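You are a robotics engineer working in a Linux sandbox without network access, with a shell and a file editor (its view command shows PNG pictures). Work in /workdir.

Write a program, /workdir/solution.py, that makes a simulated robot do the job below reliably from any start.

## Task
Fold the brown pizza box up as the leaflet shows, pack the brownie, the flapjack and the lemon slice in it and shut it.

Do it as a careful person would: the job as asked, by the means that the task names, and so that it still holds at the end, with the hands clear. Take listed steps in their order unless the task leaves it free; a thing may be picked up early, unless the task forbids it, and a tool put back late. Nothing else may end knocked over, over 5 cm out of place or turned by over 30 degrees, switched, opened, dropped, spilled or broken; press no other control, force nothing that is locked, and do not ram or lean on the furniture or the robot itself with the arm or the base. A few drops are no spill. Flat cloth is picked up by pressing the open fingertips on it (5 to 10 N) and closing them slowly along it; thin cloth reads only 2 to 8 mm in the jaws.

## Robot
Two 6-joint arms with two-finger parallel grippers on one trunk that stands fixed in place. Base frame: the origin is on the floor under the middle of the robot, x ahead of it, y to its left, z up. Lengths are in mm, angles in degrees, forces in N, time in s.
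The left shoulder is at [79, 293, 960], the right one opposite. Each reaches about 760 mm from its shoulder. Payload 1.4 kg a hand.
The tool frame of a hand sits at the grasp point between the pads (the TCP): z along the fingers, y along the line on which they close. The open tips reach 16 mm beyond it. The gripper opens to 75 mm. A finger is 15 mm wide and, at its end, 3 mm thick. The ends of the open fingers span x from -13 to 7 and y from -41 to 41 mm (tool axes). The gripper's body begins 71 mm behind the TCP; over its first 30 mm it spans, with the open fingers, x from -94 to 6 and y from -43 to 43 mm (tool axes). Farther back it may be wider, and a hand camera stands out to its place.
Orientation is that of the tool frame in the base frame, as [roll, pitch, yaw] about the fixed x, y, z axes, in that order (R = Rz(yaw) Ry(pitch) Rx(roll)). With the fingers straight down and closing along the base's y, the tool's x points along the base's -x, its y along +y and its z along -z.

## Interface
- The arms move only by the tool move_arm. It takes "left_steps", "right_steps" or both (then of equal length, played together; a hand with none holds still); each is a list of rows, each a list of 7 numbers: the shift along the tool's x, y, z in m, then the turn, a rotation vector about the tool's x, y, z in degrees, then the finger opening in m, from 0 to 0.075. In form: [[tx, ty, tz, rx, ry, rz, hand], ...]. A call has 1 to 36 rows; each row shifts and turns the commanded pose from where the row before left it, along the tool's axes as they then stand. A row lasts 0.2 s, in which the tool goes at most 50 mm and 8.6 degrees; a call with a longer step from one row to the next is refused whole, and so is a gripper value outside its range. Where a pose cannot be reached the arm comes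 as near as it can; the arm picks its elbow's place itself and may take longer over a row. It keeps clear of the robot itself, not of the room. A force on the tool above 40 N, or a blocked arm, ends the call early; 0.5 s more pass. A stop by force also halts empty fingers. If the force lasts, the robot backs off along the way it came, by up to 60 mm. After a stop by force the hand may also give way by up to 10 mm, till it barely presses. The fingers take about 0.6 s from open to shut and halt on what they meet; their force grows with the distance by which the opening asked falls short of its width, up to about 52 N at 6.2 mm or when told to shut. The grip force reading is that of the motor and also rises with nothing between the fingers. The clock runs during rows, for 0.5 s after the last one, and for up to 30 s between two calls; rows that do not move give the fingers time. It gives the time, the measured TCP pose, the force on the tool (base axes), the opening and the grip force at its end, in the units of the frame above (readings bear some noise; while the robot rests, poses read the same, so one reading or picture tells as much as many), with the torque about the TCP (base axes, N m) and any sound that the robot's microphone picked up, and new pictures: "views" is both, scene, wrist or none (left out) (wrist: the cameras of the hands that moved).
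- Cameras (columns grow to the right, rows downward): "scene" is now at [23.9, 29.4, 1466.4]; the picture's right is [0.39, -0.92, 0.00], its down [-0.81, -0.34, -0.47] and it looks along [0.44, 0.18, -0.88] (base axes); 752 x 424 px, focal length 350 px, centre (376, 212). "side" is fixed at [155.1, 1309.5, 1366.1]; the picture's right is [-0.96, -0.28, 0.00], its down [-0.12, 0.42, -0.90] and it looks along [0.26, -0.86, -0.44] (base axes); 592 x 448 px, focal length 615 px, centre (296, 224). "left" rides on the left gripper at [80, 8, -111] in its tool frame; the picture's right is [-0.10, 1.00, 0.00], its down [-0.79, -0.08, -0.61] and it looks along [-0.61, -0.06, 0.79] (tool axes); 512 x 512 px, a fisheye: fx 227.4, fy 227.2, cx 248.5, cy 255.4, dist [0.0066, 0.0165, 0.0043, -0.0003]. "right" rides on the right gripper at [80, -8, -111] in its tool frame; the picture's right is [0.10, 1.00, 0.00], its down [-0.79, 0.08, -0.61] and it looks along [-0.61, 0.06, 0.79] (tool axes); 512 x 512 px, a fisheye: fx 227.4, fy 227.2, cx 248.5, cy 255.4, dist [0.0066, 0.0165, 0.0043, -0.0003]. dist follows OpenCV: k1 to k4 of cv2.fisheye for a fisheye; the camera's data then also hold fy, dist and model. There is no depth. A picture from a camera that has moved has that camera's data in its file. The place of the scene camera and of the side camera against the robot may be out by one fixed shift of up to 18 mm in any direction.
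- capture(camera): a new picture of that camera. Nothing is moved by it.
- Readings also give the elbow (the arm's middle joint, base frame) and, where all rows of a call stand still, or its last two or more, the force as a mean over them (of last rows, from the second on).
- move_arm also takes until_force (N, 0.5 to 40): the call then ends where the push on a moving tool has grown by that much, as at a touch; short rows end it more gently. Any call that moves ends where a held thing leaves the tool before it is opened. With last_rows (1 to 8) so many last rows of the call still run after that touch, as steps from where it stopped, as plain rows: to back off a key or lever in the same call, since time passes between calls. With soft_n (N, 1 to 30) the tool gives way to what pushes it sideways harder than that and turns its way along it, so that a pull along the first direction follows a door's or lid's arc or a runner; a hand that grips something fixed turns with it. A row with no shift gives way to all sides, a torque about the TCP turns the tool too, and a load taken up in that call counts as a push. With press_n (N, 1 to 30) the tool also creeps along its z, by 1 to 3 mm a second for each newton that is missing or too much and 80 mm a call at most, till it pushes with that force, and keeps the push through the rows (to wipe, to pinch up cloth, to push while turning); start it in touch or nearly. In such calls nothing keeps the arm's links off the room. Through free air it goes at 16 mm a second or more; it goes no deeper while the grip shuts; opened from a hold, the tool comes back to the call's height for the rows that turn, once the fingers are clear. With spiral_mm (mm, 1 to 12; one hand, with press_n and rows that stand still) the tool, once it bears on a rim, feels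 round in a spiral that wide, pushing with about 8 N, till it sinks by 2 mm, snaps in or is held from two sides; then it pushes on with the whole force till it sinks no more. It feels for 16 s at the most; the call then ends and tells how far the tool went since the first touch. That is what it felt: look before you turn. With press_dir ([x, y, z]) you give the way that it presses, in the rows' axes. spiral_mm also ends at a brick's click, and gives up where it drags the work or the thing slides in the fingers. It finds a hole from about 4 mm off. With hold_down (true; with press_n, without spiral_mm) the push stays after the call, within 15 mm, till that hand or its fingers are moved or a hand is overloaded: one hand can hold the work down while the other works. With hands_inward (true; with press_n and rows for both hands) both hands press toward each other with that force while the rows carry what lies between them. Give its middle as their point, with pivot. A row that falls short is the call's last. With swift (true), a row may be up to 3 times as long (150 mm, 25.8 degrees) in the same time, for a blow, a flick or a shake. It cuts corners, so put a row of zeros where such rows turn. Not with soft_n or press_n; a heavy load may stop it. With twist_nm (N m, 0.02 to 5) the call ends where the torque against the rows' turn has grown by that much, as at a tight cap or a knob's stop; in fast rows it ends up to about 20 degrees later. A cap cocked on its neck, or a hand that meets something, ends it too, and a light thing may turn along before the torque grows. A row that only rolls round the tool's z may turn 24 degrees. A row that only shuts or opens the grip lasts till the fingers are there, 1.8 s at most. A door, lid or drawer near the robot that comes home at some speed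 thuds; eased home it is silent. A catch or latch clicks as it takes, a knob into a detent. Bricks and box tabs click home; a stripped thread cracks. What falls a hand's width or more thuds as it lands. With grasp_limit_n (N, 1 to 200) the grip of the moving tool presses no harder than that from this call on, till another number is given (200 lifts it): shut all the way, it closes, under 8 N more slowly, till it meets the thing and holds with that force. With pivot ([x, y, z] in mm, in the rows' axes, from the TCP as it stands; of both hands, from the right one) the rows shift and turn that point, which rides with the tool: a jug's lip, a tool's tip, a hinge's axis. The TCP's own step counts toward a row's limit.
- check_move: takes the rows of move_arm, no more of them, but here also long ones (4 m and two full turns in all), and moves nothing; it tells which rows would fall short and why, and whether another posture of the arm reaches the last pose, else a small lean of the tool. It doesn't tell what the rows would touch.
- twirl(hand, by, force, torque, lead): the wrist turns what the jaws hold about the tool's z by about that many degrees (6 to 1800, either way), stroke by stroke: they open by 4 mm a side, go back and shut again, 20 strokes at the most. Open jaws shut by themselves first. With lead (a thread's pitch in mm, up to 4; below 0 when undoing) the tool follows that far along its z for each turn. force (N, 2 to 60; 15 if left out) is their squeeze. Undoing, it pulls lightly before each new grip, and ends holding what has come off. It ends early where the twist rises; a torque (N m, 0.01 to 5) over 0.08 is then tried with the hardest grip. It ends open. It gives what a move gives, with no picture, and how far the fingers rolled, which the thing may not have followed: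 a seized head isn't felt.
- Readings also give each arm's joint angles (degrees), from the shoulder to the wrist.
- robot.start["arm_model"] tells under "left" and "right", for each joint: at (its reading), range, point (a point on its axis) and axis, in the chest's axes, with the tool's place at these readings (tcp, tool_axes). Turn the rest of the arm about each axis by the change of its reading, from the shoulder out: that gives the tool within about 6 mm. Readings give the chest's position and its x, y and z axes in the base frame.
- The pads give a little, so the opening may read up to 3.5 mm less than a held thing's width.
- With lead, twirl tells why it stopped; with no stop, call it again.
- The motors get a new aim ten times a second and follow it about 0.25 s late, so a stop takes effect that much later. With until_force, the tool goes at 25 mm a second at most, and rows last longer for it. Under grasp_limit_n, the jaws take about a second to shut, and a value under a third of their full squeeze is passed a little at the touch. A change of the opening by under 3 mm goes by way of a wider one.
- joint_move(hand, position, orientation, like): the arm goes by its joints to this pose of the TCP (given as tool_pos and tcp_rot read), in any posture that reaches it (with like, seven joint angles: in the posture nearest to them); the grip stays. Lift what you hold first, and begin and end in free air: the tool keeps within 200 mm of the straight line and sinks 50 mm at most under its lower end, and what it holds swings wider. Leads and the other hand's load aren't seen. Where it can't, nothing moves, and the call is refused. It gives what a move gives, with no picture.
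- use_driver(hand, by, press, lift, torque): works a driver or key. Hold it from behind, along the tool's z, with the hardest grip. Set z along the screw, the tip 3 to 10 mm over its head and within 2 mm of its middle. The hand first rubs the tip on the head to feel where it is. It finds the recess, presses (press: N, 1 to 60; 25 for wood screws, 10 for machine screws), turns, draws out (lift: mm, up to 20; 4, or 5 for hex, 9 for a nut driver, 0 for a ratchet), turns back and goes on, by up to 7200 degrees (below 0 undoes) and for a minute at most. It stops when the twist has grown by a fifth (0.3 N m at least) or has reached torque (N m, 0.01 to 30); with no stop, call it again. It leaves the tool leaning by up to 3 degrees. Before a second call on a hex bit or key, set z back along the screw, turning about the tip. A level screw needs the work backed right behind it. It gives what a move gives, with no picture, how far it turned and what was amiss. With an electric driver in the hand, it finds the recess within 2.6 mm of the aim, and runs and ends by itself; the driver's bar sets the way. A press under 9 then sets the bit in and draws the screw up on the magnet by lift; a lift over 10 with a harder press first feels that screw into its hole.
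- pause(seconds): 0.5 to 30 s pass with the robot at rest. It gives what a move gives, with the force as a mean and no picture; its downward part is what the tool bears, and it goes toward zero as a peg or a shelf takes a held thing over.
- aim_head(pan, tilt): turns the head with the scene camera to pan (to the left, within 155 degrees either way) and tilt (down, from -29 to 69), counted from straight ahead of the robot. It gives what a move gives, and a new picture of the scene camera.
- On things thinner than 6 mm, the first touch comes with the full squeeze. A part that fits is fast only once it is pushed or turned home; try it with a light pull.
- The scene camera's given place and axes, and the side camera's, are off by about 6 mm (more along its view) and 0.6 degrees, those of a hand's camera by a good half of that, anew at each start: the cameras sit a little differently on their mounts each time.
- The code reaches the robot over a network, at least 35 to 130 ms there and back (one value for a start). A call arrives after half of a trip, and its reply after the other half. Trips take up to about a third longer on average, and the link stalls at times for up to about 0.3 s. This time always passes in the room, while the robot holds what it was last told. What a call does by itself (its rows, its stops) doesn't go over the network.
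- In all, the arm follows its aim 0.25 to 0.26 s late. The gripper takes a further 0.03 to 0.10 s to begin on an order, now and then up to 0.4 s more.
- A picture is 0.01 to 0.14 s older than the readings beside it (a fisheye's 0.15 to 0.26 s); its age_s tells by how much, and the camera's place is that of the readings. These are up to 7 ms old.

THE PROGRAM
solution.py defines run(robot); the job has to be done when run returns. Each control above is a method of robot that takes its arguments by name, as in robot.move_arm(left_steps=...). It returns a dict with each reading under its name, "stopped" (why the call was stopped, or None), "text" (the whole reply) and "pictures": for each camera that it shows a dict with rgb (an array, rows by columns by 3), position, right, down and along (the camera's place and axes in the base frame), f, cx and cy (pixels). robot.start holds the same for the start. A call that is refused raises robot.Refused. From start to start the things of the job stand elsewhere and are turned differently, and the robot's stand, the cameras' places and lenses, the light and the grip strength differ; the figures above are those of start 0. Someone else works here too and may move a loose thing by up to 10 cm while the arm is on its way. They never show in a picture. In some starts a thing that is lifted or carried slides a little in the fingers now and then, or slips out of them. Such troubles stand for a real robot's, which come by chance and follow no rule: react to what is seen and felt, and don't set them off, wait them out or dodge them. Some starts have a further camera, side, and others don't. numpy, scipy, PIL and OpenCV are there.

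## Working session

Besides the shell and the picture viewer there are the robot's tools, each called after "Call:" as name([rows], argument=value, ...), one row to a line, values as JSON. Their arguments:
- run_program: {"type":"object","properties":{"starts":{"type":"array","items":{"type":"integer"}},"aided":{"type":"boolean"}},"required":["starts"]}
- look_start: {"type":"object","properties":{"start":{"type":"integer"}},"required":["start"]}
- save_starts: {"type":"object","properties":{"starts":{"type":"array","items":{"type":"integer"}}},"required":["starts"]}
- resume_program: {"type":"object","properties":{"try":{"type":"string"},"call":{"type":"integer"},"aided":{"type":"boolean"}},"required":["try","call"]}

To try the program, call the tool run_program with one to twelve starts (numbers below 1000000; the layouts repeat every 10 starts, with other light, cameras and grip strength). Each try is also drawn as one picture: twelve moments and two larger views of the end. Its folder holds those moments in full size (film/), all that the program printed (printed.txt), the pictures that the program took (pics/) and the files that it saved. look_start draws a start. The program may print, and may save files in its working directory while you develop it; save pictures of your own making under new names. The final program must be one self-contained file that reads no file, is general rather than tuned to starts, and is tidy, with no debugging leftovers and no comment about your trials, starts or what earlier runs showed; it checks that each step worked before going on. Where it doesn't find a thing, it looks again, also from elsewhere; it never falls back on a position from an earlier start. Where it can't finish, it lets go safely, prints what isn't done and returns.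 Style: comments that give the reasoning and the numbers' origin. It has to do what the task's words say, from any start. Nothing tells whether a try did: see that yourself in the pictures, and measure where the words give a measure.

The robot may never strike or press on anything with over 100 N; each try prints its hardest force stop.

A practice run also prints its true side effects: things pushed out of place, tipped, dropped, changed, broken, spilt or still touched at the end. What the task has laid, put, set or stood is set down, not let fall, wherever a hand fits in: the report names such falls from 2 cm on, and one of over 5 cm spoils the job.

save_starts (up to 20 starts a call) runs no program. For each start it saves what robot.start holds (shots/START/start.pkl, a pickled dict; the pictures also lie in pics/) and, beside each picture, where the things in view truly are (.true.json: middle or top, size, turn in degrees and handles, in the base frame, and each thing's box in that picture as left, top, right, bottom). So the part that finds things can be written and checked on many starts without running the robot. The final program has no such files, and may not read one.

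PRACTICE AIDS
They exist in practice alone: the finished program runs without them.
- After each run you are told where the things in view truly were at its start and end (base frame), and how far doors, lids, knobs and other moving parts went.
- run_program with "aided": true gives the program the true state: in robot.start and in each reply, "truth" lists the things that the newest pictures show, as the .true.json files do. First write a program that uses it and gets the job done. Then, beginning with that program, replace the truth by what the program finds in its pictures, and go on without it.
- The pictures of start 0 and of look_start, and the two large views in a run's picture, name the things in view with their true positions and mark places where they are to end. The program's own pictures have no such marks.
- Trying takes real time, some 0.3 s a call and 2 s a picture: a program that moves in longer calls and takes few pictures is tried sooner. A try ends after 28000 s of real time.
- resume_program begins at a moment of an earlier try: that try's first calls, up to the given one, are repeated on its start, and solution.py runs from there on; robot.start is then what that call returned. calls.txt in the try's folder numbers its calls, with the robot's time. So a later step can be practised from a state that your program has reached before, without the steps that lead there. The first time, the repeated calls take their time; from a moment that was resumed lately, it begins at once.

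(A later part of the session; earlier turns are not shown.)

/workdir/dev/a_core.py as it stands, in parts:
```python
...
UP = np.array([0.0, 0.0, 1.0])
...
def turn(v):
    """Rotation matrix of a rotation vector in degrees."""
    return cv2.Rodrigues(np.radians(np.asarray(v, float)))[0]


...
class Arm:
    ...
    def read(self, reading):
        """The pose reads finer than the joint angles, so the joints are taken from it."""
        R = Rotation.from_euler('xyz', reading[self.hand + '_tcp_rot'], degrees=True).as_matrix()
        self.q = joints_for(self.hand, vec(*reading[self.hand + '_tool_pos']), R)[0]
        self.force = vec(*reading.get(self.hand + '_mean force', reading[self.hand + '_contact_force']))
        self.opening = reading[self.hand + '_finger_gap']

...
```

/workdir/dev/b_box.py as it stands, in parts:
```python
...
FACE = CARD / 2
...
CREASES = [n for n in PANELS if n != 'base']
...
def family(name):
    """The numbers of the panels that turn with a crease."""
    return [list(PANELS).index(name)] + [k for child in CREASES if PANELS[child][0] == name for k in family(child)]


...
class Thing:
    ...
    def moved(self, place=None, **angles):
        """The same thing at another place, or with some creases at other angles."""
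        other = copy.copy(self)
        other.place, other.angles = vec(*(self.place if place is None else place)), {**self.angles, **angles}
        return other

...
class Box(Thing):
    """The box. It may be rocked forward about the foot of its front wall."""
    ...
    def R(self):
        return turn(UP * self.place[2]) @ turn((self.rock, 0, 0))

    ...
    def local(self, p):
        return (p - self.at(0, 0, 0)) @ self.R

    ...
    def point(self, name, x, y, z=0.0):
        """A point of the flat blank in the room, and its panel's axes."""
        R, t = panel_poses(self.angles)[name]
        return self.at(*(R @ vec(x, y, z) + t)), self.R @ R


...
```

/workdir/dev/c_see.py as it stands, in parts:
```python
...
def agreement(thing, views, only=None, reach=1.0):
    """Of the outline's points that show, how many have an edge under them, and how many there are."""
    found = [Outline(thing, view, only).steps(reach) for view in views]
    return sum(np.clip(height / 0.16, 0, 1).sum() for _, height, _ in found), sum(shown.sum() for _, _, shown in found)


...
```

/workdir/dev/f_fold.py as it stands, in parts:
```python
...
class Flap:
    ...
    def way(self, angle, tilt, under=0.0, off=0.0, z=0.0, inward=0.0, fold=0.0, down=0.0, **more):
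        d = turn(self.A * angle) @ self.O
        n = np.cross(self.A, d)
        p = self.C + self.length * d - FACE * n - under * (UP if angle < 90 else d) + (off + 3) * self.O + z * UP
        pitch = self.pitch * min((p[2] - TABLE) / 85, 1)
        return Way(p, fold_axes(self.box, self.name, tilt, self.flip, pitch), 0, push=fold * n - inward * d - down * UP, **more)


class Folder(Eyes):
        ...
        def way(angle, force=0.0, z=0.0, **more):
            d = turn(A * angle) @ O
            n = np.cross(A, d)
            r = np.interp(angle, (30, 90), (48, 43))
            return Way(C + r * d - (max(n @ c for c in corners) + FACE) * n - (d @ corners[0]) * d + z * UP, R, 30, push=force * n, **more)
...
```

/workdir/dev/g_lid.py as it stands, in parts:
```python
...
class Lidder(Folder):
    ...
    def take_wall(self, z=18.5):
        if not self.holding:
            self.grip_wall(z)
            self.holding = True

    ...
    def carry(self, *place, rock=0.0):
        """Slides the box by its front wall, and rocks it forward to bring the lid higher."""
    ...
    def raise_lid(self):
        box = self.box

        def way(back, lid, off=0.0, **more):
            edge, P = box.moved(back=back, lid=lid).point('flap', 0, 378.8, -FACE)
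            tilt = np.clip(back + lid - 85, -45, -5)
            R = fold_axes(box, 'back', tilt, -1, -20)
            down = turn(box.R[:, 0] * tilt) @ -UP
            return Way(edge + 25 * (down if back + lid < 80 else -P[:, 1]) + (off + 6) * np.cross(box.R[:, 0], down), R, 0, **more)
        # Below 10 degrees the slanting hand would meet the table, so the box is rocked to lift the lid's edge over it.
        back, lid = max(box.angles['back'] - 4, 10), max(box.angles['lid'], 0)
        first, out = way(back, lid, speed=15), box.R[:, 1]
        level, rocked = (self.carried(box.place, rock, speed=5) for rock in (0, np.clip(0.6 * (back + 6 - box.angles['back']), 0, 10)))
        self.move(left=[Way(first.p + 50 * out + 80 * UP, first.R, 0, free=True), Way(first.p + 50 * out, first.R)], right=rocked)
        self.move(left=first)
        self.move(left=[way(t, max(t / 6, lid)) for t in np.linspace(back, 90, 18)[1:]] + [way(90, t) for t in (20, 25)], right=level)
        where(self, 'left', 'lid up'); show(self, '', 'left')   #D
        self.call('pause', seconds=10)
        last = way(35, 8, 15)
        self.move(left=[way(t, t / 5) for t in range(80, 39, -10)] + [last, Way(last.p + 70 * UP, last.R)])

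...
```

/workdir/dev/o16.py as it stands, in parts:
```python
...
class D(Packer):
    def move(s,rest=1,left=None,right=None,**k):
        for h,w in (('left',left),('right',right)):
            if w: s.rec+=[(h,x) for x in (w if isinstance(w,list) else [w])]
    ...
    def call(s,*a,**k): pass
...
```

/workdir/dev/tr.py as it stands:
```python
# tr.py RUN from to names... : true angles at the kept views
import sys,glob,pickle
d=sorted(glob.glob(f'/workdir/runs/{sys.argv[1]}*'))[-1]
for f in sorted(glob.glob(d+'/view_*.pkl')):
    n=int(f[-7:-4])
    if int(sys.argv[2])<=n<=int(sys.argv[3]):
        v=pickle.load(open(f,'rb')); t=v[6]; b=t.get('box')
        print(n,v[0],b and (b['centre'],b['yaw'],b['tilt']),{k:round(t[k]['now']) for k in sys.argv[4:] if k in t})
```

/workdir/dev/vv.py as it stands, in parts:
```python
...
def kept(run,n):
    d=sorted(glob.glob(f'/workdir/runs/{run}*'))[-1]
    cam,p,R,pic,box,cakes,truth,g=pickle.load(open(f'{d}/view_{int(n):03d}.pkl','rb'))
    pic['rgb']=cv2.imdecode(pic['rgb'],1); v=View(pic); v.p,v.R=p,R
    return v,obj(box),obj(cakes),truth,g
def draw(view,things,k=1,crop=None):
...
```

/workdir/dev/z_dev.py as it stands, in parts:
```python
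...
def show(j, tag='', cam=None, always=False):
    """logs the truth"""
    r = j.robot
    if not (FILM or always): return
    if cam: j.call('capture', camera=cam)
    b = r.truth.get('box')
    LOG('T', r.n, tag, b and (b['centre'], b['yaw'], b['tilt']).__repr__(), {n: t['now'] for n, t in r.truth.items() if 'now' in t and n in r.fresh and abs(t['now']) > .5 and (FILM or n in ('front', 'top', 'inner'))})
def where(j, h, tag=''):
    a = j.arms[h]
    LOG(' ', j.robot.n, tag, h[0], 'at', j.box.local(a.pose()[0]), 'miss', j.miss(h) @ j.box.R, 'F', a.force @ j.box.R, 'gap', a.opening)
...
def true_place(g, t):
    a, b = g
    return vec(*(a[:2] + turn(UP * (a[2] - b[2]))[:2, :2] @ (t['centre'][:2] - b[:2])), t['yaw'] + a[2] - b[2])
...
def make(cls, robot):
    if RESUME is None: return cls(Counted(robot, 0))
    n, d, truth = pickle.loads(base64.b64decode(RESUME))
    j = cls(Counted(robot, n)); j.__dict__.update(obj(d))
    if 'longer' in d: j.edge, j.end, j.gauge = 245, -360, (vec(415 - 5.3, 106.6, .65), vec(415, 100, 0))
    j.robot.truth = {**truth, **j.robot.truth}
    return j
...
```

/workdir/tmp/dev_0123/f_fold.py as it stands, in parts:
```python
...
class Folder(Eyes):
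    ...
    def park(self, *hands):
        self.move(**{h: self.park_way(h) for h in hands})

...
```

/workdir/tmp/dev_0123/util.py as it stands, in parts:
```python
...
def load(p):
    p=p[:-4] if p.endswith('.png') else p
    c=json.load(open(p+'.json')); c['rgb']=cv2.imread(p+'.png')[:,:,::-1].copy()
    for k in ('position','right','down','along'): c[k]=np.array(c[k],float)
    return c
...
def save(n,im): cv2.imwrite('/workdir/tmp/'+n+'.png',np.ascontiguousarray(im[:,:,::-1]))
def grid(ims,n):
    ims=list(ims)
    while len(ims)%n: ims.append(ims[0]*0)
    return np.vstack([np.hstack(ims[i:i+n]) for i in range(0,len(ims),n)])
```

```bash
cd /workdir; for s in 30 31 32 33 34 36 37 38 39; do echo -n "$s: "; ./lg 072_start$s 400 | awk '/MARK H/{p=1} /MARK K6/{p=0} p' | grep -E 'click| high | borne | slid grip|^T|on top' | sed -E 's/^T [0-9]+ .*\{/{/; s/grip ([0-9.]+) gap ([0-9.]+) tips \[[^ ]+ [^ ]+ ([^ ]+)\].*/g\1 z\3/; s/front [0-9.]+,? ?//; s/heard //' | tr '\n' ' ' | cut -c1-420; echo; done; ./lg 072_start35 170 | awk '/MARK K4/{p=1} p' | head -22; ./lg 072_start36 150 | awk '/MARK K6/{p=1} p' | grep -v '^ fit'| head -12
```

```text
30:  260 high g51.7 z18.1 {top 79.8, inner 100.7}  262 borne g52.3 z15. {top 80, inner 100.4}  # 264 [click, click]  264 slid g17.5 z10.9 {top 81, inner 99.4} {top 81.1, inner 98} 

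31:  238 high g50.8 z21.8 {inner 100.4, top 80.1, }  240 borne g50.8 z18. {inner 100.3, top 80.2, }  # 242 [click, click]  242 slid g17.4 z13.7 {inner 100, top 80.4, } {inner 98.7, top 80.4, } 

32:  230 high g57 z17.1 {top 79.3, inner 101.1}  232 borne g56.9 z14.5 {top 79.5, inner 101}  # 234 [click, click]  234 slid g20 z11.2 {top 80.5, inner 99.9} {top 80.4, inner 98.7} 

33:  212 high g51.7 z20.9 {top 77.1, inner 103.3}  214 borne g52 z17.6 {top 77.3, inner 103.1}  # 216 [click, click]  216 slid g13.8 z0.1 {top 84, inner 96.4} {top 83.5, inner 95.7} 

34:  264 high g55.8 z17.8 {inner 101.7, top 78.7, }  266 borne g56.1 z15. {inner 101.5, top 78.9, }  # 268 [click, click]  268 slid g19.8 z11.8 {inner 99.9, top 80.5, } {inner 98.7, top 80.4, } 

36:  237 high g53.5 z16.4 {top 72.6, inner 107.7}  239 borne g54.3 z2.8 {top 73.9, inner 106.4}  241 slid g19.2 z-2.3 {top 76.2, inner 104.1} {top 77.6, inner 101.4}  # 251 [click, click]  251 on top g41.4 z53.3 

37:  279 high g59.4 z22.7 {top 71.9, inner 108.3}  281 borne g58.7 z19.8 {top 72, inner 108.2}  # 283 [click, click]  283 slid g14.9 z0.8 {top 84.4, inner 96} {top 83.8, inner 95.4} 

38:  258 high g52.1 z24.7 {top 79.1, inner 101.3}  260 borne g51.6 z20.9 {top 79.3, inner 101.1}  # 262 [click, click]  262 slid g13.4 z0.1 {top 83.9, inner 96.5} {top 83.4, inner 95.8} 

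39:  253 high g31.9 z16.7 {inner 107.7, top 72.5, }  255 borne g31.8 z1.8 {inner 107.2, top 73, }  257 slid g31.5 z-0.9 {inner 106.1, top 74.1, } {inner 102.8, top 76.2, }  267 on top g41.6 z54.7  # 268 [click, click] 

== MARK K4 call 171 t 372.5
 confirm [-1.9 -0. -0.] [-1.9 -0.1 -0.] [182, 182, 186]
 175 slid l at [0.6 122.9 2.2] miss [-7.4 -5.1 0.8] F [-2.6 0.2 10.7] gap 0.2
 175 slid r at [-45.4 -173. 0.3] miss [-5.4 -3. -3.1] F [3.3 1.7 4.9] gap 0
 fit 211 363
 fit 253 286
V 179 look [421.5 106.5 10.2] err [2.9 2. 0.1] side+ 85/84 fe+ -7/-7 be+ -7/-7 side- 72/72 fe- -3/-1 be- -1/-1
 confirm [-1.5 1. 0.2] [-1.4 0.9 0.2] [260, 260, 266]
 184 slid l at [0.4 123.4 2.3] miss [-7.6 -4.6 0.9] F [-4. -1.1 10.4] gap 0
 184 slid r at [-35.9 -167.6 2.3] miss [4.1 2.4 0.8] F [4.9 1.7 6.7] gap 0
 fit 255 292
 fit 259 290
V 188 look [418.6 112.1 4.7] err [2.9 2.6 0.6] side+ 85/84 fe+ -7/-7 be+ -8/-7 side- 72/72 fe- -3/-1 be- -1/-1
 confirm [0. -4.7 -0.3] [0. -4.6 -0.3] [240, 240, 229]
 197 be+ l at [58.9 72. 24.2] miss [8.9 -6.6 2.1] F [-5.4 3.2 0.9] gap 29.5
 200 nudge l at [95.7 86.1 31.9] miss [0.6 -1. -6.6] F [10.7 -0.3 -2.2] gap 0
 206 be- l at [-63.3 61.5 29.4] miss [-7.3 -1.4 -3.] F [5.1 -0.3 -0.8] gap 30
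 209 nudge l at [-96.4 89. 38.7] miss [3.3 1.9 0.2] F [-6.6 1.4 1.2] gap 0
 fit 245 291
V 215 look [418.5 113.1 5.1] err [2.8 3.6 1.] side+ 87/85 fe+ -7/-7 be+ 88/86 side- 84/84 fe- -3/-1 be- 9/91
 confirm [0.4 -6. -0.6] [0.4 -6. -0.6] [244, 244, 231]
 222 be- l at [-57. 62.4 20.1] miss [-9.8 -2. -3.2] F [3.3 0. -2.4] gap 29.7
== MARK K6 call 257 t 588.7
 confirm [1. -5.2 -0.2] [1. -5.2 -0.2] [340, 340, 266]
 269 wall grip 54.2 gap 8.2 tips [-10. -94.7 16.7] [-10. -86.5 16.8] F [-3.8 -3.8 1.2]
 273 lid up l at [-3. 17.7 234.6] miss [-3. 0.2 -3.5] F [-4. 3.2 -3.] gap 0
V 277 lid [417.9 93.1 6.8] err [0. -1.6 -0.3] front 90/90 top 80/84 inner 100/97 back 3/4 lid 18/ side+ 90/89 fe+ 90/90 be+ 90/86 side- 90/89 fe- 90/9
 282 lid up l at [-2.1 16.3 236.] miss [-2.1 -1.2 -2.1] F [-4.3 4.1 -2.4] gap 0
V 286 lid [421.2 95.8 8.] err [-0.7 -1.9 -0.1] front 90/90 top 80/84 inner 100/97 back 3/4 lid 18/ side+ 90/89 fe+ 90/90 be+ 90/86 side- 90/89 fe- 90/
 291 lid up l at [-1.4 17.7 233.8] miss [-1.4 0.1 -4.3] F [-3.9 3. -1.4] gap 0.2
V 295 lid [418.1 96.2 8.1] err [-2.8 -1.5 -0.1] front 90/90 top 80/83 inner 100/97 back 1/4 lid 21/ side+ 90/89 fe+ 90/90 be+ 90/86 side- 90/89 fe- 90
 300 lid up l at [-0.5 17.7 235.] miss [-0.5 0.2 -3.1] F [-3.1 2.9 -1.3] gap 0.1
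V 304 lid [420.4 94.6 7.9] err [-1.5 -1.1 -0.3] front 90/90 top 80/83 inner 100/97 back 2/4 lid 20/ flap 0/1 side+ 90/89 fe+ 90/90 be+ 90/86 side- 90/
in run
```

```bash
cd /workdir; ./lg 072_start33 130 | awk '/MARK M /{p=1} p' | grep -v '^ fit' | head -32
```

```text
== MARK M call 300 t 714.8
 cake flapjack 0.75
V 302 hover flapjack [460.7 -181. 14.4] err [-2.2 -3.3 -1.1]
 310 round r at [-50.4 -197. 5.8] miss [-1. -1.4 -0.7] F [0.3 -0.1 1.7] gap 64.6
 311 cake grip 12.4 gap 39.7 tips [-54.9 -215.1 3.] [-50.5 -175.6 3.1] F [-0.4 -0.2 2.2]
 confirm [0.9 -7.2 0.5] [-1.7 -0.1 0.3] [308, 309, 291]
 slid -19
 319 laid grip 12.6 gap 39.7 tips [-25.1 16.5 6.2] [-25.5 56.2 6.3] F [-1.2 -1.4 3.5]
V 325 look [424.6 18.9 21.9] err [-3.6 7.4 -0.5] front 90/90 top 80/83 inner 100/96 back 44/35 lid -2/ flap 84/69 side+ 90/89 fe+ 
 cake flapjack 0.65
V 326 inside flapjack [393.3 75.4 18.] err [-1.3 2.8 -1.4]
 cake lemon slice 0.83
V 328 hover lemon slice [454.5 -294.5 12.3] err [-4.2 -1.6 -1.2]
 332 round r at [-101.2 -300.6 5.6] miss [0. -0.8 -1.] F [-0.5 -0.4 2.] gap 64
 333 cake grip 13.3 gap 39.9 tips [-105.7 -319.8 4.3] [-98.7 -280.5 4.2] F [0. -0.5 2.6]
 confirm [4.7 -11.4 -0.1] [2.2 -4. -0.6] [324, 271, 177]
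 slid -22
 339 laid grip 13.2 gap 39.9 tips [-28.6 -56.8 6.8] [-28.8 -16.9 6.8] F [-3.1 -0.3 3.6]
V 345 look [424.7 18.5 21.9] err [-3.5 7. -0.5] front 90/90 top 80/83 inner 100/96 back 45/35 lid -3/ flap 84/69 side+ 90/89 fe+ 9
 cake lemon slice 0.68
V 346 inside lemon slice [436.6 -45.8 23.3] err [3.1 -2.3 -1.1]
 cake lemon slice 0.47
!! packing the lemon slice the lemon slice is not where it was
V 351 look [424.7 15.9 21.2] err [-3.4 4.5 -1.2] front 90/90 top 80/83 inner 100/96 back 44/35 lid -3/ flap 84/69 side+ 90/89 fe+ 
 cake lemon slice 0.76
V 352 inside lemon slice [436.3 -48.2 23.1] err [2.8 -4.8 -1.3]
 cake lemon slice 0.47
!! packing the lemon slice the lemon slice is not where it was
V 357 look [424.6 15.8 21.2] err [-3.6 4.3 -1.2] front 90/90 top 80/83 inner 100/96 back 44/35 lid -3/ flap 84/69 side+ 90/89 fe+ 
 cake lemon slice 0.77
V 358 inside lemon slice [435.6 -48.7 23.] err [2.1 -5.3 -1.5]
 cake lemon slice 0.47
```

```bash
cd /workdir/dev; cat > v5.py <<'E'
exec(open('vv.py').read().split("if __name__")[0])
LOG=lambda *a:None
ims=[]
for r,n in (('072_start35',215),('072_start36',277),('072_start33',345)):
    v,b,c,t,g=kept(r,n)
    b=b.moved(true_place(g,t['box']),**{k:t[k]['now'] for k in CREASES if k in t})
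    if r[-2:]=='33': b=b.moved(lid=7.9,**{'wing+':89.6,'wing-':89.4})
    if r[-2:]=='36': b=b.moved(lid=18.7)
    ims.append(draw(v,[b]))
save('a',grid(ims,3))
E
python3 v5.py; cp ../tmp/a.png ../tmp/b.png; ./vw 072_start36 -k 1 -n 2 film >/dev/null; python3 -c "
import cv2; im=cv2.imread('/workdir/tmp/a.png'); h=im.shape[0]//6; cv2.imwrite('/workdir/tmp/a.png',im[5*h:])"
```

```text
(no output)
```

View /workdir/tmp/b.png

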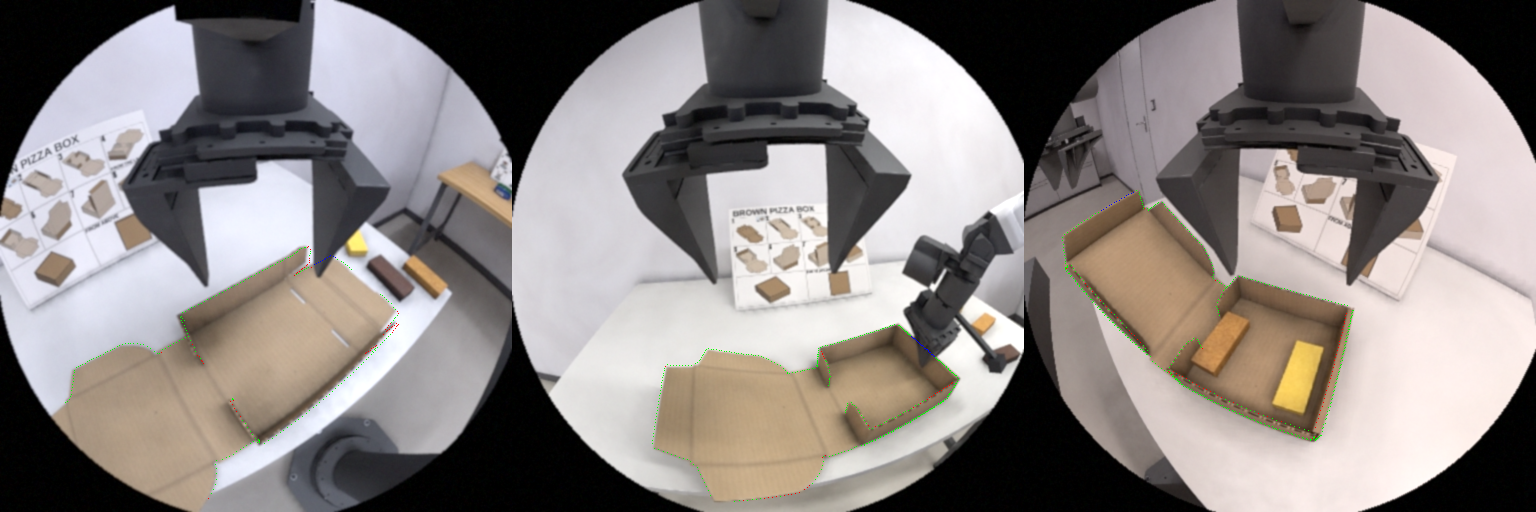

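View /workdir/tmp/a.png

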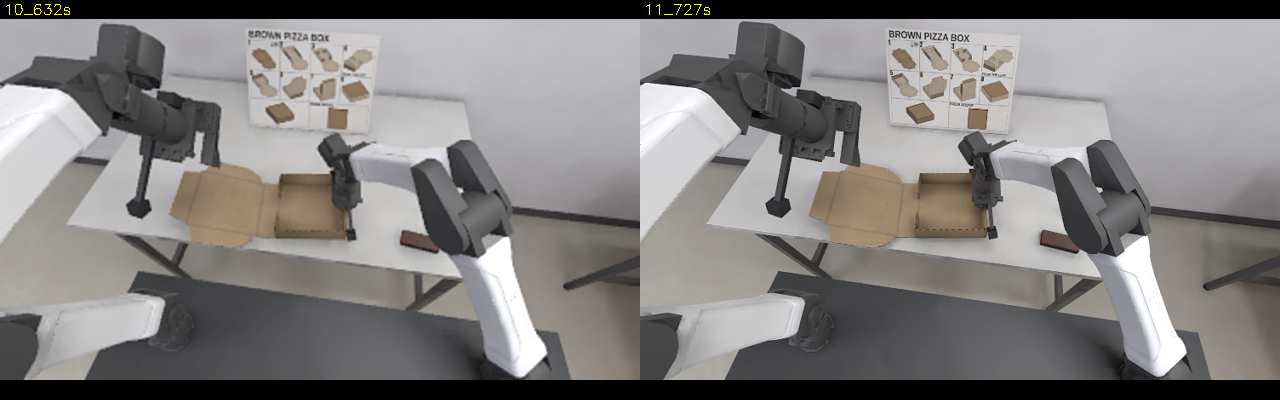

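```bash
cd /workdir; for d in 070_start10 071_start20 071_start23 072_start30 072_start31 072_start32 072_start33 072_start34 072_start37 072_start38 072_start39; do echo -n "$d: "; ./lg $d 400 | grep -A4 'lid up' | grep -E 'lid up|^V' | sed -E 's/.*(back [^ ]+ (lid [^ ]+)?).*/\1/' | tr '\n' ' '; echo; done; grep -l 'back.: 9\|back.: 8' runs/0[56]*/log.txt | head; grep -h -A1 'lid up' runs/05*/log.txt runs/06*/log.txt | cut -c1-330 | sed "s/  */ /g;s/'//g" | tail -8
```

```text
070_start10:  277 lid up l at [-0.3 20.8 235.6] miss [-0.3 3.2 -2.5] F [-4.5 4.3 -1.9] gap 0 back 33/ lid 15/ 
071_start20:  360 lid up l at [-2.4 18.6 238.2] miss [-2.4 1.1 0.1] F [-5.2 4.6 -2.1] gap 0 back 34/ lid 12/ 
071_start23:  265 lid up l at [-1.3 22.2 237.6] miss [-1.3 4.7 -0.6] F [-4.5 4.4 -2.9] gap 0.1 back 34/ lid 14/ 
072_start30:  289 lid up l at [-0.6 21.7 235.5] miss [-0.6 4.1 -2.6] F [-4.2 4.6 -2.1] gap 0 back 32/ lid 16/ 
072_start31:  266 lid up l at [-2.5 19.1 233.6] miss [-2.5 1.5 -4.6] F [-4. 4.6 -1.5] gap 0 back 34/ lid 14/ 
072_start32:  259 lid up l at [-2.1 19. 233.4] miss [-2.1 1.5 -4.8] F [-3.9 4. -1.4] gap 0 back 35/ lid 13/ 
072_start33:  239 lid up l at [-1.1 22.4 237.] miss [-1.1 4.9 -1.2] F [-5. 4.5 -2.8] gap 0 back 34/ lid 14/ 
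072_start34:  292 lid up l at [-2. 20. 236.1] miss [-2. 2.4 -2.] F [-4.7 4.5 -2.4] gap 0.1 back 34/ lid 14/ 
072_start37:  303 lid up l at [-1.3 19.9 234.7] miss [-1.3 2.3 -3.4] F [-4.7 5.3 -2.4] gap 0.1 back 34/ lid 14/ 
072_start38:  285 lid up l at [-2.1 19.7 235.8] miss [-2.1 2.1 -2.4] F [-4.6 3.6 -1.5] gap 0 back 36/ lid 12/ 
072_start39:  288 lid up l at [-1.5 17.8 236.3] miss [-1.5 0.2 -1.8] F [-4. 4.1 -1.9] gap 0 back 29/ lid 22/ 
runs/064_start4/log.txt
runs/065_start4/log.txt
runs/066_start4/log.txt
 286 lid up l at [ -0.1 18.8 237.1] miss [-0.1 1.3 -1.1] F [-2.9 3.4 -1.5] gap 0.1
 fit 423 448
```

```bash
cd /workdir; grep -H -A1 'lid up' runs/0[456]*/log.txt | grep -v 'lid up' | grep '\-T ' | sed -E "s/  */ /g;s/'//g" | grep -oE '^runs/[0-9]+_start[0-9]+|back: [0-9-]+|lid: [0-9-]+' | tr '\n' ' '; echo; cd dev; python3 tr.py 072_start39 285 330 back lid; python3 tr.py 072_start33 236 275 back lid;  python3 tr.py 072_start36 255 290 back lid; python3 - <<'E'
exec(''.join(open(f).read() for f in ['a_core.py','b_box.py']))
np.set_printoptions(precision=0,suppress=True)
b=Box(420,95,0)
for back,lid in ((10,0),(20,3.3),(30,5),(40,6.7),(50,8.3),(60,10),(70,11.7),(80,13.3),(90,15),(90,25)):
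    edge,P=b.moved(back=back,lid=lid).point('flap',0,378.8,-FACE)
    tilt=np.clip(back+lid-85,-45,-5); down=turn(b.R[:,0]*tilt)@-UP
    tip=edge+25*(down if back+lid<80 else -P[:,1])+6*np.cross(b.R[:,0],down)
    print(back,lid,tilt,b.local(edge),b.local(tip), 'tip in panel axes',(tip-edge)@P, down)
E
```

```text
292 left ([431.0, 91.0, 742.0], 6.0, 0) {}
295 left ([455.0, 31.0, 741.0], 45.0, 0) {}
308 left ([454.0, 30.0, 742.0], 46.0, 1) {}
311 left ([463.0, 24.0, 754.0], 42.0, 7) {}
324 left ([463.0, 25.0, 755.0], 42.0, 8) {}
327 left ([443.0, 87.0, 742.0], -11.0, 0) {}
243 left ([432.0, 85.0, 741.0], 6.0, 0) {}
246 left ([449.0, 25.0, 741.0], 45.0, 0) {'back': 38}
258 left ([449.0, 25.0, 742.0], 46.0, 0) {}
261 left ([456.0, 18.0, 758.0], 44.0, 10) {}
272 left ([454.0, 18.0, 759.0], 44.0, 10) {}
275 left ([446.0, 78.0, 742.0], -14.0, 0) {'back': 37}
256 left ([421.0, 123.0, 742.0], 4.0, 0) {'back': 0, 'lid': 0}
260 right ([421.0, 123.0, 742.0], 4.0, 0) {'back': 0}
277 left ([432.0, 97.0, 742.0], 7.0, 0) {'back': 4}
286 left ([436.0, 100.0, 741.0], 8.0, 0) {'back': 4}
10 0 -45 [  0. 375.  48.] [  0. 361.  26.] tip in panel axes [  0. -17. -19.] [ 0. -1. -1.]
20 3.3 -45.0 [  0. 357. 107.] [  0. 344.  86.] tip in panel axes [  0. -21. -15.] [ 0. -1. -1.]
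30 5 -45 [  0. 331. 157.] [  0. 318. 135.] tip in panel axes [  0. -24. -10.] [ 0. -1. -1.]
40 6.7 -38.3 [  0. 295. 200.] [  0. 285. 177.] tip in panel axes [  0. -24.  -8.] [ 0. -1. -1.]
50 8.3 -26.700000000000003 [  0. 252. 235.] [  0. 246. 210.] tip in panel axes [  0. -24.  -8.] [ 0. -0. -1.]
60 10 -15 [  0. 203. 261.] [  0. 202. 235.] tip in panel axes [  0. -24.  -8.] [ 0. -0. -1.]
70 11.7 -5.0 [  0. 149. 276.] [  0. 152. 251.] tip in panel axes [  0. -25.  -6.] [ 0. -0. -1.]
80 13.3 -5.0 [  0.  94. 281.] [  0. 101. 256.] tip in panel axes [  0. -26.  -6.] [ 0. -0. -1.]
90 15 -5 [  0.  39. 275.] [  0.  51. 250.] tip in panel axes [  0. -27.  -6.] [ 0. -0. -1.]
90 25 -5 [  0.   1. 261.] [  0.  18. 238.] tip in panel axes [  0. -28.  -5.] [ 0. -0. -1.]
```

```bash
cd /workdir/dev; for s in 30 31 32 33 34 36 37 38 39; do python3 - <<E
import pickle
t=pickle.load(open('/workdir/runs/072_start$s/mark_K6.pkl','rb'))[2]
print($s,[t[k]['now'] for k in ('back ear+','back ear-','side+','side-')])
E
done; python3 - <<'E'
s=open('g_lid.py').read()
a="""        self.move(left=[way(t, max(t / 6, lid)) for t in np.linspace(back, 90, 18)[1:]] + [way(90, t) for t in (20, 25)], right=level)
"""
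b="""        for part in np.array_split(np.linspace(back, 90, 18)[1:], 8):
            self.move(left=[way(t, max(t / 6, lid)) for t in part], right=level)
            where(self, 'left', part[-1]); show(self, '', 'scene')
        self.move(left=[way(90, t) for t in (20, 25)], right=level)
"""
assert a in s
open('g_x.py','w').write(s.replace(a,b).replace("show(self, '', 'left')   #D\n        self.call('pause', seconds=10)","show(self, '', 'scene')   #D\n        self.call('pause', seconds=10)"))
E
cat > e2.py <<'E'


def run(robot):
    global FILM
    FILM = True
    j = make(Packer, robot)
    j.park('left'); j.take_wall(); j.carry(420, 95, 8); j.raise_lid(); show(j, 'end', 'scene')
E
../mk -r 072_start36 K6 f_fold.py g_x.py h_cake.py e2.py
```

```text
30 [83.7, 90.4, 88.9, 89.0]
31 [85.4, 88.9, 89.1, 89.0]
32 [84.5, 91.0, 89.0, 89.3]
33 [85.4, 93.6, 88.9, 88.9]
34 [84.6, 88.6, 88.7, 88.7]
36 [85.7, 89.9, 88.8, 88.8]
37 [86.7, 89.5, 88.9, 88.9]
38 [83.3, 90.5, 88.8, 88.8]
39 [82.5, 92.7, 88.8, 88.8]
resume 072_start36 call 257
```

Call:
resume_program(try="072_start36", call=257, aided=true)

```text
start 36: the program ran to its end; ended at 637 s after 36 calls; force stops 0; side effects: bake box front is still touched; bake box inner is still touched; picture: runs/074_start36/film.png
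truly, at the start (base frame, mm): brown pizza box middle [492.0, 44.0, 741.0], turned 18.0 degrees; brownie middle [371.0, -211.0, 750.0], turned 83.0 degrees; brown pizza box inside top [492.0, 46.0, 743.0], turned 18.0 degrees; flapjack middle [484.0, -273.0, 750.0], turned -77.0 degrees; lemon slice middle [611.0, -240.0, 750.0], turned 16.0 degrees; brown pizza box left back ear middle [342.0, 124.0, 741.0], turned to 0.0 degrees (shut 90.0, open 0.0); brown pizza box left side middle [380.0, 7.0, 741.0], turned to 0.0 degrees (shut 90.0, open 0.0); brown pizza box left lid wing middle [314.0, 243.0, 741.0], turned to 0.0 degrees (shut 90.0, open 0.0); brown pizza box back wall middle [454.0, 161.0, 741.0], turned to -0.0 degrees (shut 90.0, open 0.0); brown pizza box left front ear middle [418.0, -109.0, 741.0], turned to -0.0 degrees (shut 90.0, open 0.0); brown pizza box lid middle [417.0, 273.0, 741.0], turned to 0.0 degrees (shut 90.0, open 0.0); brown pizza box front wall middle [531.0, -73.0, 741.0], turned to -0.0 degrees (shut 90.0, open 0.0); brown pizza box wall top middle [540.0, -102.0, 741.0], turned to -0.0 degrees (shut 90.0, open 0.0); brown pizza box right back ear middle [567.0, 197.0, 741.0], turned to 0.0 degrees (shut 90.0, open 0.0); brown pizza box inner wall middle [549.0, -130.0, 741.0], turned to -0.0 degrees (shut 90.0, open 0.0); brown pizza box right side middle [605.0, 81.0, 741.0], turned to 0.0 degrees (shut 90.0, open 0.0)
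truly, at the end (base frame, mm): brown pizza box middle [434.0, 95.0, 741.0], turned 7.0 degrees; brownie middle [371.0, -211.0, 750.0], turned 83.0 degrees; brown pizza box inside top [434.0, 97.0, 743.0], turned 7.0 degrees; flapjack middle [484.0, -273.0, 750.0], turned -77.0 degrees; lemon slice middle [611.0, -240.0, 750.0], turned 16.0 degrees; brown pizza box inner wall middle [445.0, 6.0, 769.0], turned to 96.6 degrees (shut 90.0, open 0.0); brown pizza box front wall middle [445.0, -1.0, 768.0], turned to 90.3 degrees (shut 90.0, open 0.0); brown pizza box wall top middle [445.0, 3.0, 795.0], turned to 84.0 degrees (shut 90.0, open 0.0); brown pizza box left front ear middle [383.0, -5.0, 769.0], turned to 89.8 degrees (shut 90.0, open 0.0); brown pizza box lid flap middle [404.0, 360.0, 930.0], turned to 1.4 degrees (shut 90.0, open 0.0); brown pizza box right front ear middle [507.0, 9.0, 769.0], turned to 89.8 degrees (shut 90.0, open 0.0); brown pizza box left side middle [343.0, 84.0, 768.0], turned to 89.0 degrees (shut 90.0, open 0.0); brown pizza box right side middle [526.0, 105.0, 768.0], turned to 89.0 degrees (shut 90.0, open 0.0); brown pizza box lid middle [412.0, 293.0, 839.0], turned to 25.7 degrees (shut 90.0, open 0.0); brown pizza box left back ear middle [361.0, 181.0, 769.0], turned to 89.8 degrees (shut 90.0, open 0.0); brown pizza box left lid wing middle [304.0, 282.0, 842.0], turned to 0.3 degrees (shut 90.0, open 0.0)
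truly, parts that move: brown pizza box left back ear turns from 90 (shut) to 0 (open) degrees: 0 at the start, -14.6 to 153.8 on the way, 89.8 at the end; brown pizza box left side turns from 90 (shut) to 0 (open) degrees: 0 at the start, 0 to 141.7 on the way, 89 at the end; brown pizza box left lid wing turns from 90 (shut) to 0 (open) degrees: 0 at the start, 0 to 0.3 on the way, 0.3 at the end; brown pizza box back wall turns from 90 (shut) to 0 (open) degrees: -0 at the start, -1.3 to 0.8 on the way, -0.2 at the end; brown pizza box left front ear turns from 90 (shut) to 0 (open) degrees: -0 at the start, -14.7 to 152.6 on the way, 89.8 at the end; brown pizza box lid turns from 90 (shut) to 0 (open) degrees: 0 at the start, -1.5 to 54.3 on the way, 25.7 at the end; brown pizza box front wall turns from 90 (shut) to 0 (open) degrees: -0 at the start, -0.1 to 90.6 on the way, 90.3 at the end; brown pizza box wall top turns from 90 (shut) to 0 (open) degrees: -0 at the start, -0.2 to 98.4 on the way, 84 at the end
```

```bash
cd /workdir; ./lg 074_start36 400 | sed -E 's/^T ([0-9]+) .*\{/T \1 {/; s/(fe[+-]|front|top|inner|wing[+-]) [-0-9.]+,? ?//g' | cut -c1-150
```

```text
 confirm [0.2 -4.8 -0.2] [0.2 -4.8 -0.2] [343, 343, 273]
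 269 wall grip 53.9 gap 9 tips [-10.9 -97. 20.] [-10.9 -88. 20.] F [-0.1 -1. 0.1]
 273 24.1 l at [2.9 341. 102.6] miss [2.9 6.7 -4.] F [3.5 4.9 -1.8] gap 0
T 274 {side- 89, lid 13.2, side+ 89, flap 1.9, }
 275 33.5 l at [2.9 308.3 150.2] miss [2.9 2.2 -0.7] F [3.4 4.7 -0.5] gap 0
T 276 {side- 89, lid 26, side+ 89, flap 2.9, }
 277 42.9 l at [1.1 273.4 186.4] miss [1.1 -0.7 -0.7] F [3.2 2.1 -0.2] gap 0
T 278 {side- 89, lid 30.1, side+ 89, flap 3, }
 279 52.4 l at [0.9 234. 215.9] miss [0.9 -2.4 -0.7] F [-0.4 0.1 -2.1] gap 0
T 280 {side- 89, lid 35.7, side+ 89, flap 2.9, }
 281 61.8 l at [-0.3 191.1 238.] miss [-0.3 -2.8 -0.6] F [0.1 1.4 -3.4] gap 0
T 282 {side- 89, lid 39, side+ 89, flap 2.7, }
 283 71.2 l at [-1.6 143.8 249.3] miss [-1.6 -2. -2.9] F [-3.8 1.9 -3.] gap 0
T 284 {side- 89, lid 45.1, side+ 89, flap 2.6, }
 285 80.6 l at [-2.2 100.2 252.4] miss [-2.2 1.8 -3.1] F [-4.8 2.6 -3.2] gap 0
T 286 {side- 89, lid 47.6, side+ 89, flap 2.6, }
 287 90 l at [-2.3 51.6 247.7] miss [-2.3 0.5 -2.4] F [-2.6 4.2 -2.7] gap 0
T 288 {side- 89, lid 50.3, side+ 89, flap 2.6, }
 289 lid up l at [-2.1 17.4 236.4] miss [-2.1 -0.1 -1.7] F [-3.2 3.3 -2.4] gap 0
T 290 {side- 89, lid 54.3, side+ 89, flap 2.6, }
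T 293 {be- 89.8, side- 89, lid 25.7, side+ 89, flap 1.4, }
```

```bash
cd /workdir; ./lg 074_start36 400 | grep '^T' | cut -c1-42 | tr '\n' ' '; cd dev; ./vw 074_start36 -k 1 -n 4 -c 150,40,520,330 scene
```

```text
T 274 ([435, 92, 741], 7, 0) {side- 89, fe T 276 ([435, 92, 741], 7, 0) {side- 89, fe T 278 ([435, 93, 742], 7, 0) {side- 89, fe T 280 ([435, 93, 742], 7, 0) {side- 89, fe T 282 ([435, 93, 742], 6, 0) {side- 89, fe T 284 ([435, 94, 741], 6, 0) {side- 89, fe T 286 ([434, 94, 741], 6, 0) {side- 89, fe T 288 ([434, 94, 741], 6, 0) {side- 89, fe T 290 ([434, 94, 741], 6, 0) {side- 89, fe T 293 end ([434, 95, 741], 7, 0) {be- 89.8 /workdir/runs/074_start36 ['319_scene', '321_scene', '323_scene', '325_scene', '327_scene', '329_scene', '331_scene', '333_scene', '335_scene', '338_scene']
```

View /workdir/tmp/a.png

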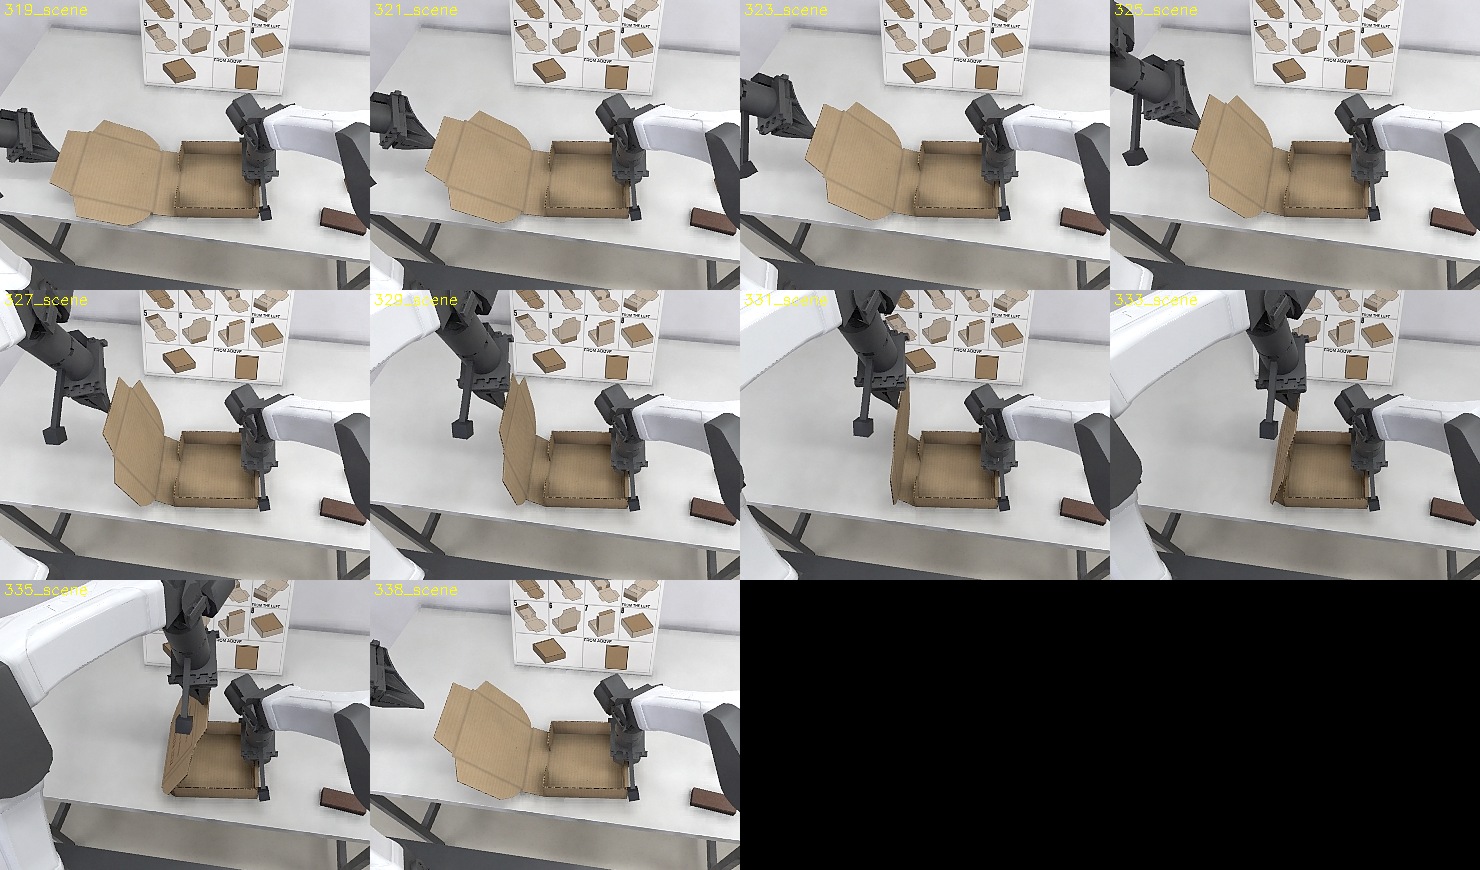

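```bash
cd /workdir/dev; rm g_x.py; cat > v5.py <<'E'
exec(open('vv.py').read().split("if __name__")[0])
LOG=lambda *a:None
ims=[]
v,b,c,t,g=kept('072_start35',215)
b=b.moved(true_place(g,t['box'])+(2.8,3.6,1),**{k:t[k]['now'] for k in CREASES if k in t})
for a in (91,9): ims.append(draw(v,[b.moved(**{'back ear-':a})],4,(170,370,330,490)))
save('a',grid(ims,2))
for a in range(0,120,6):
    bb=b.moved(**{'back ear-':a}); h,n=agreement(bb,[v],family('back ear-'),1.5); H,N=agreement(bb,[v],None,1.5); print(a,round(h),n,round(h-.45*n),round(H-.45*N),end=' | ')
E
python3 v5.py
```

```text
0 0 22 -10 106 | 6 11 21 1 117 | 12 8 21 -2 117 | 18 5 21 -4 116 | 24 4 18 -4 117 | 30 5 18 -4 117 | 36 4 18 -4 117 | 42 5 18 -4 117 | 48 4 18 -4 117 | 54 5 18 -3 118 | 60 5 18 -3 119 | 66 6 18 -2 119 | 72 7 18 -1 121 | 78 11 18 3 126 | 84 12 18 4 128 | 90 9 18 1 126 | 96 8 18 0 126 | 102 6 19 -2 123 | 108 5 19 -4 122 | 114 9 25 -3 123 | 
```

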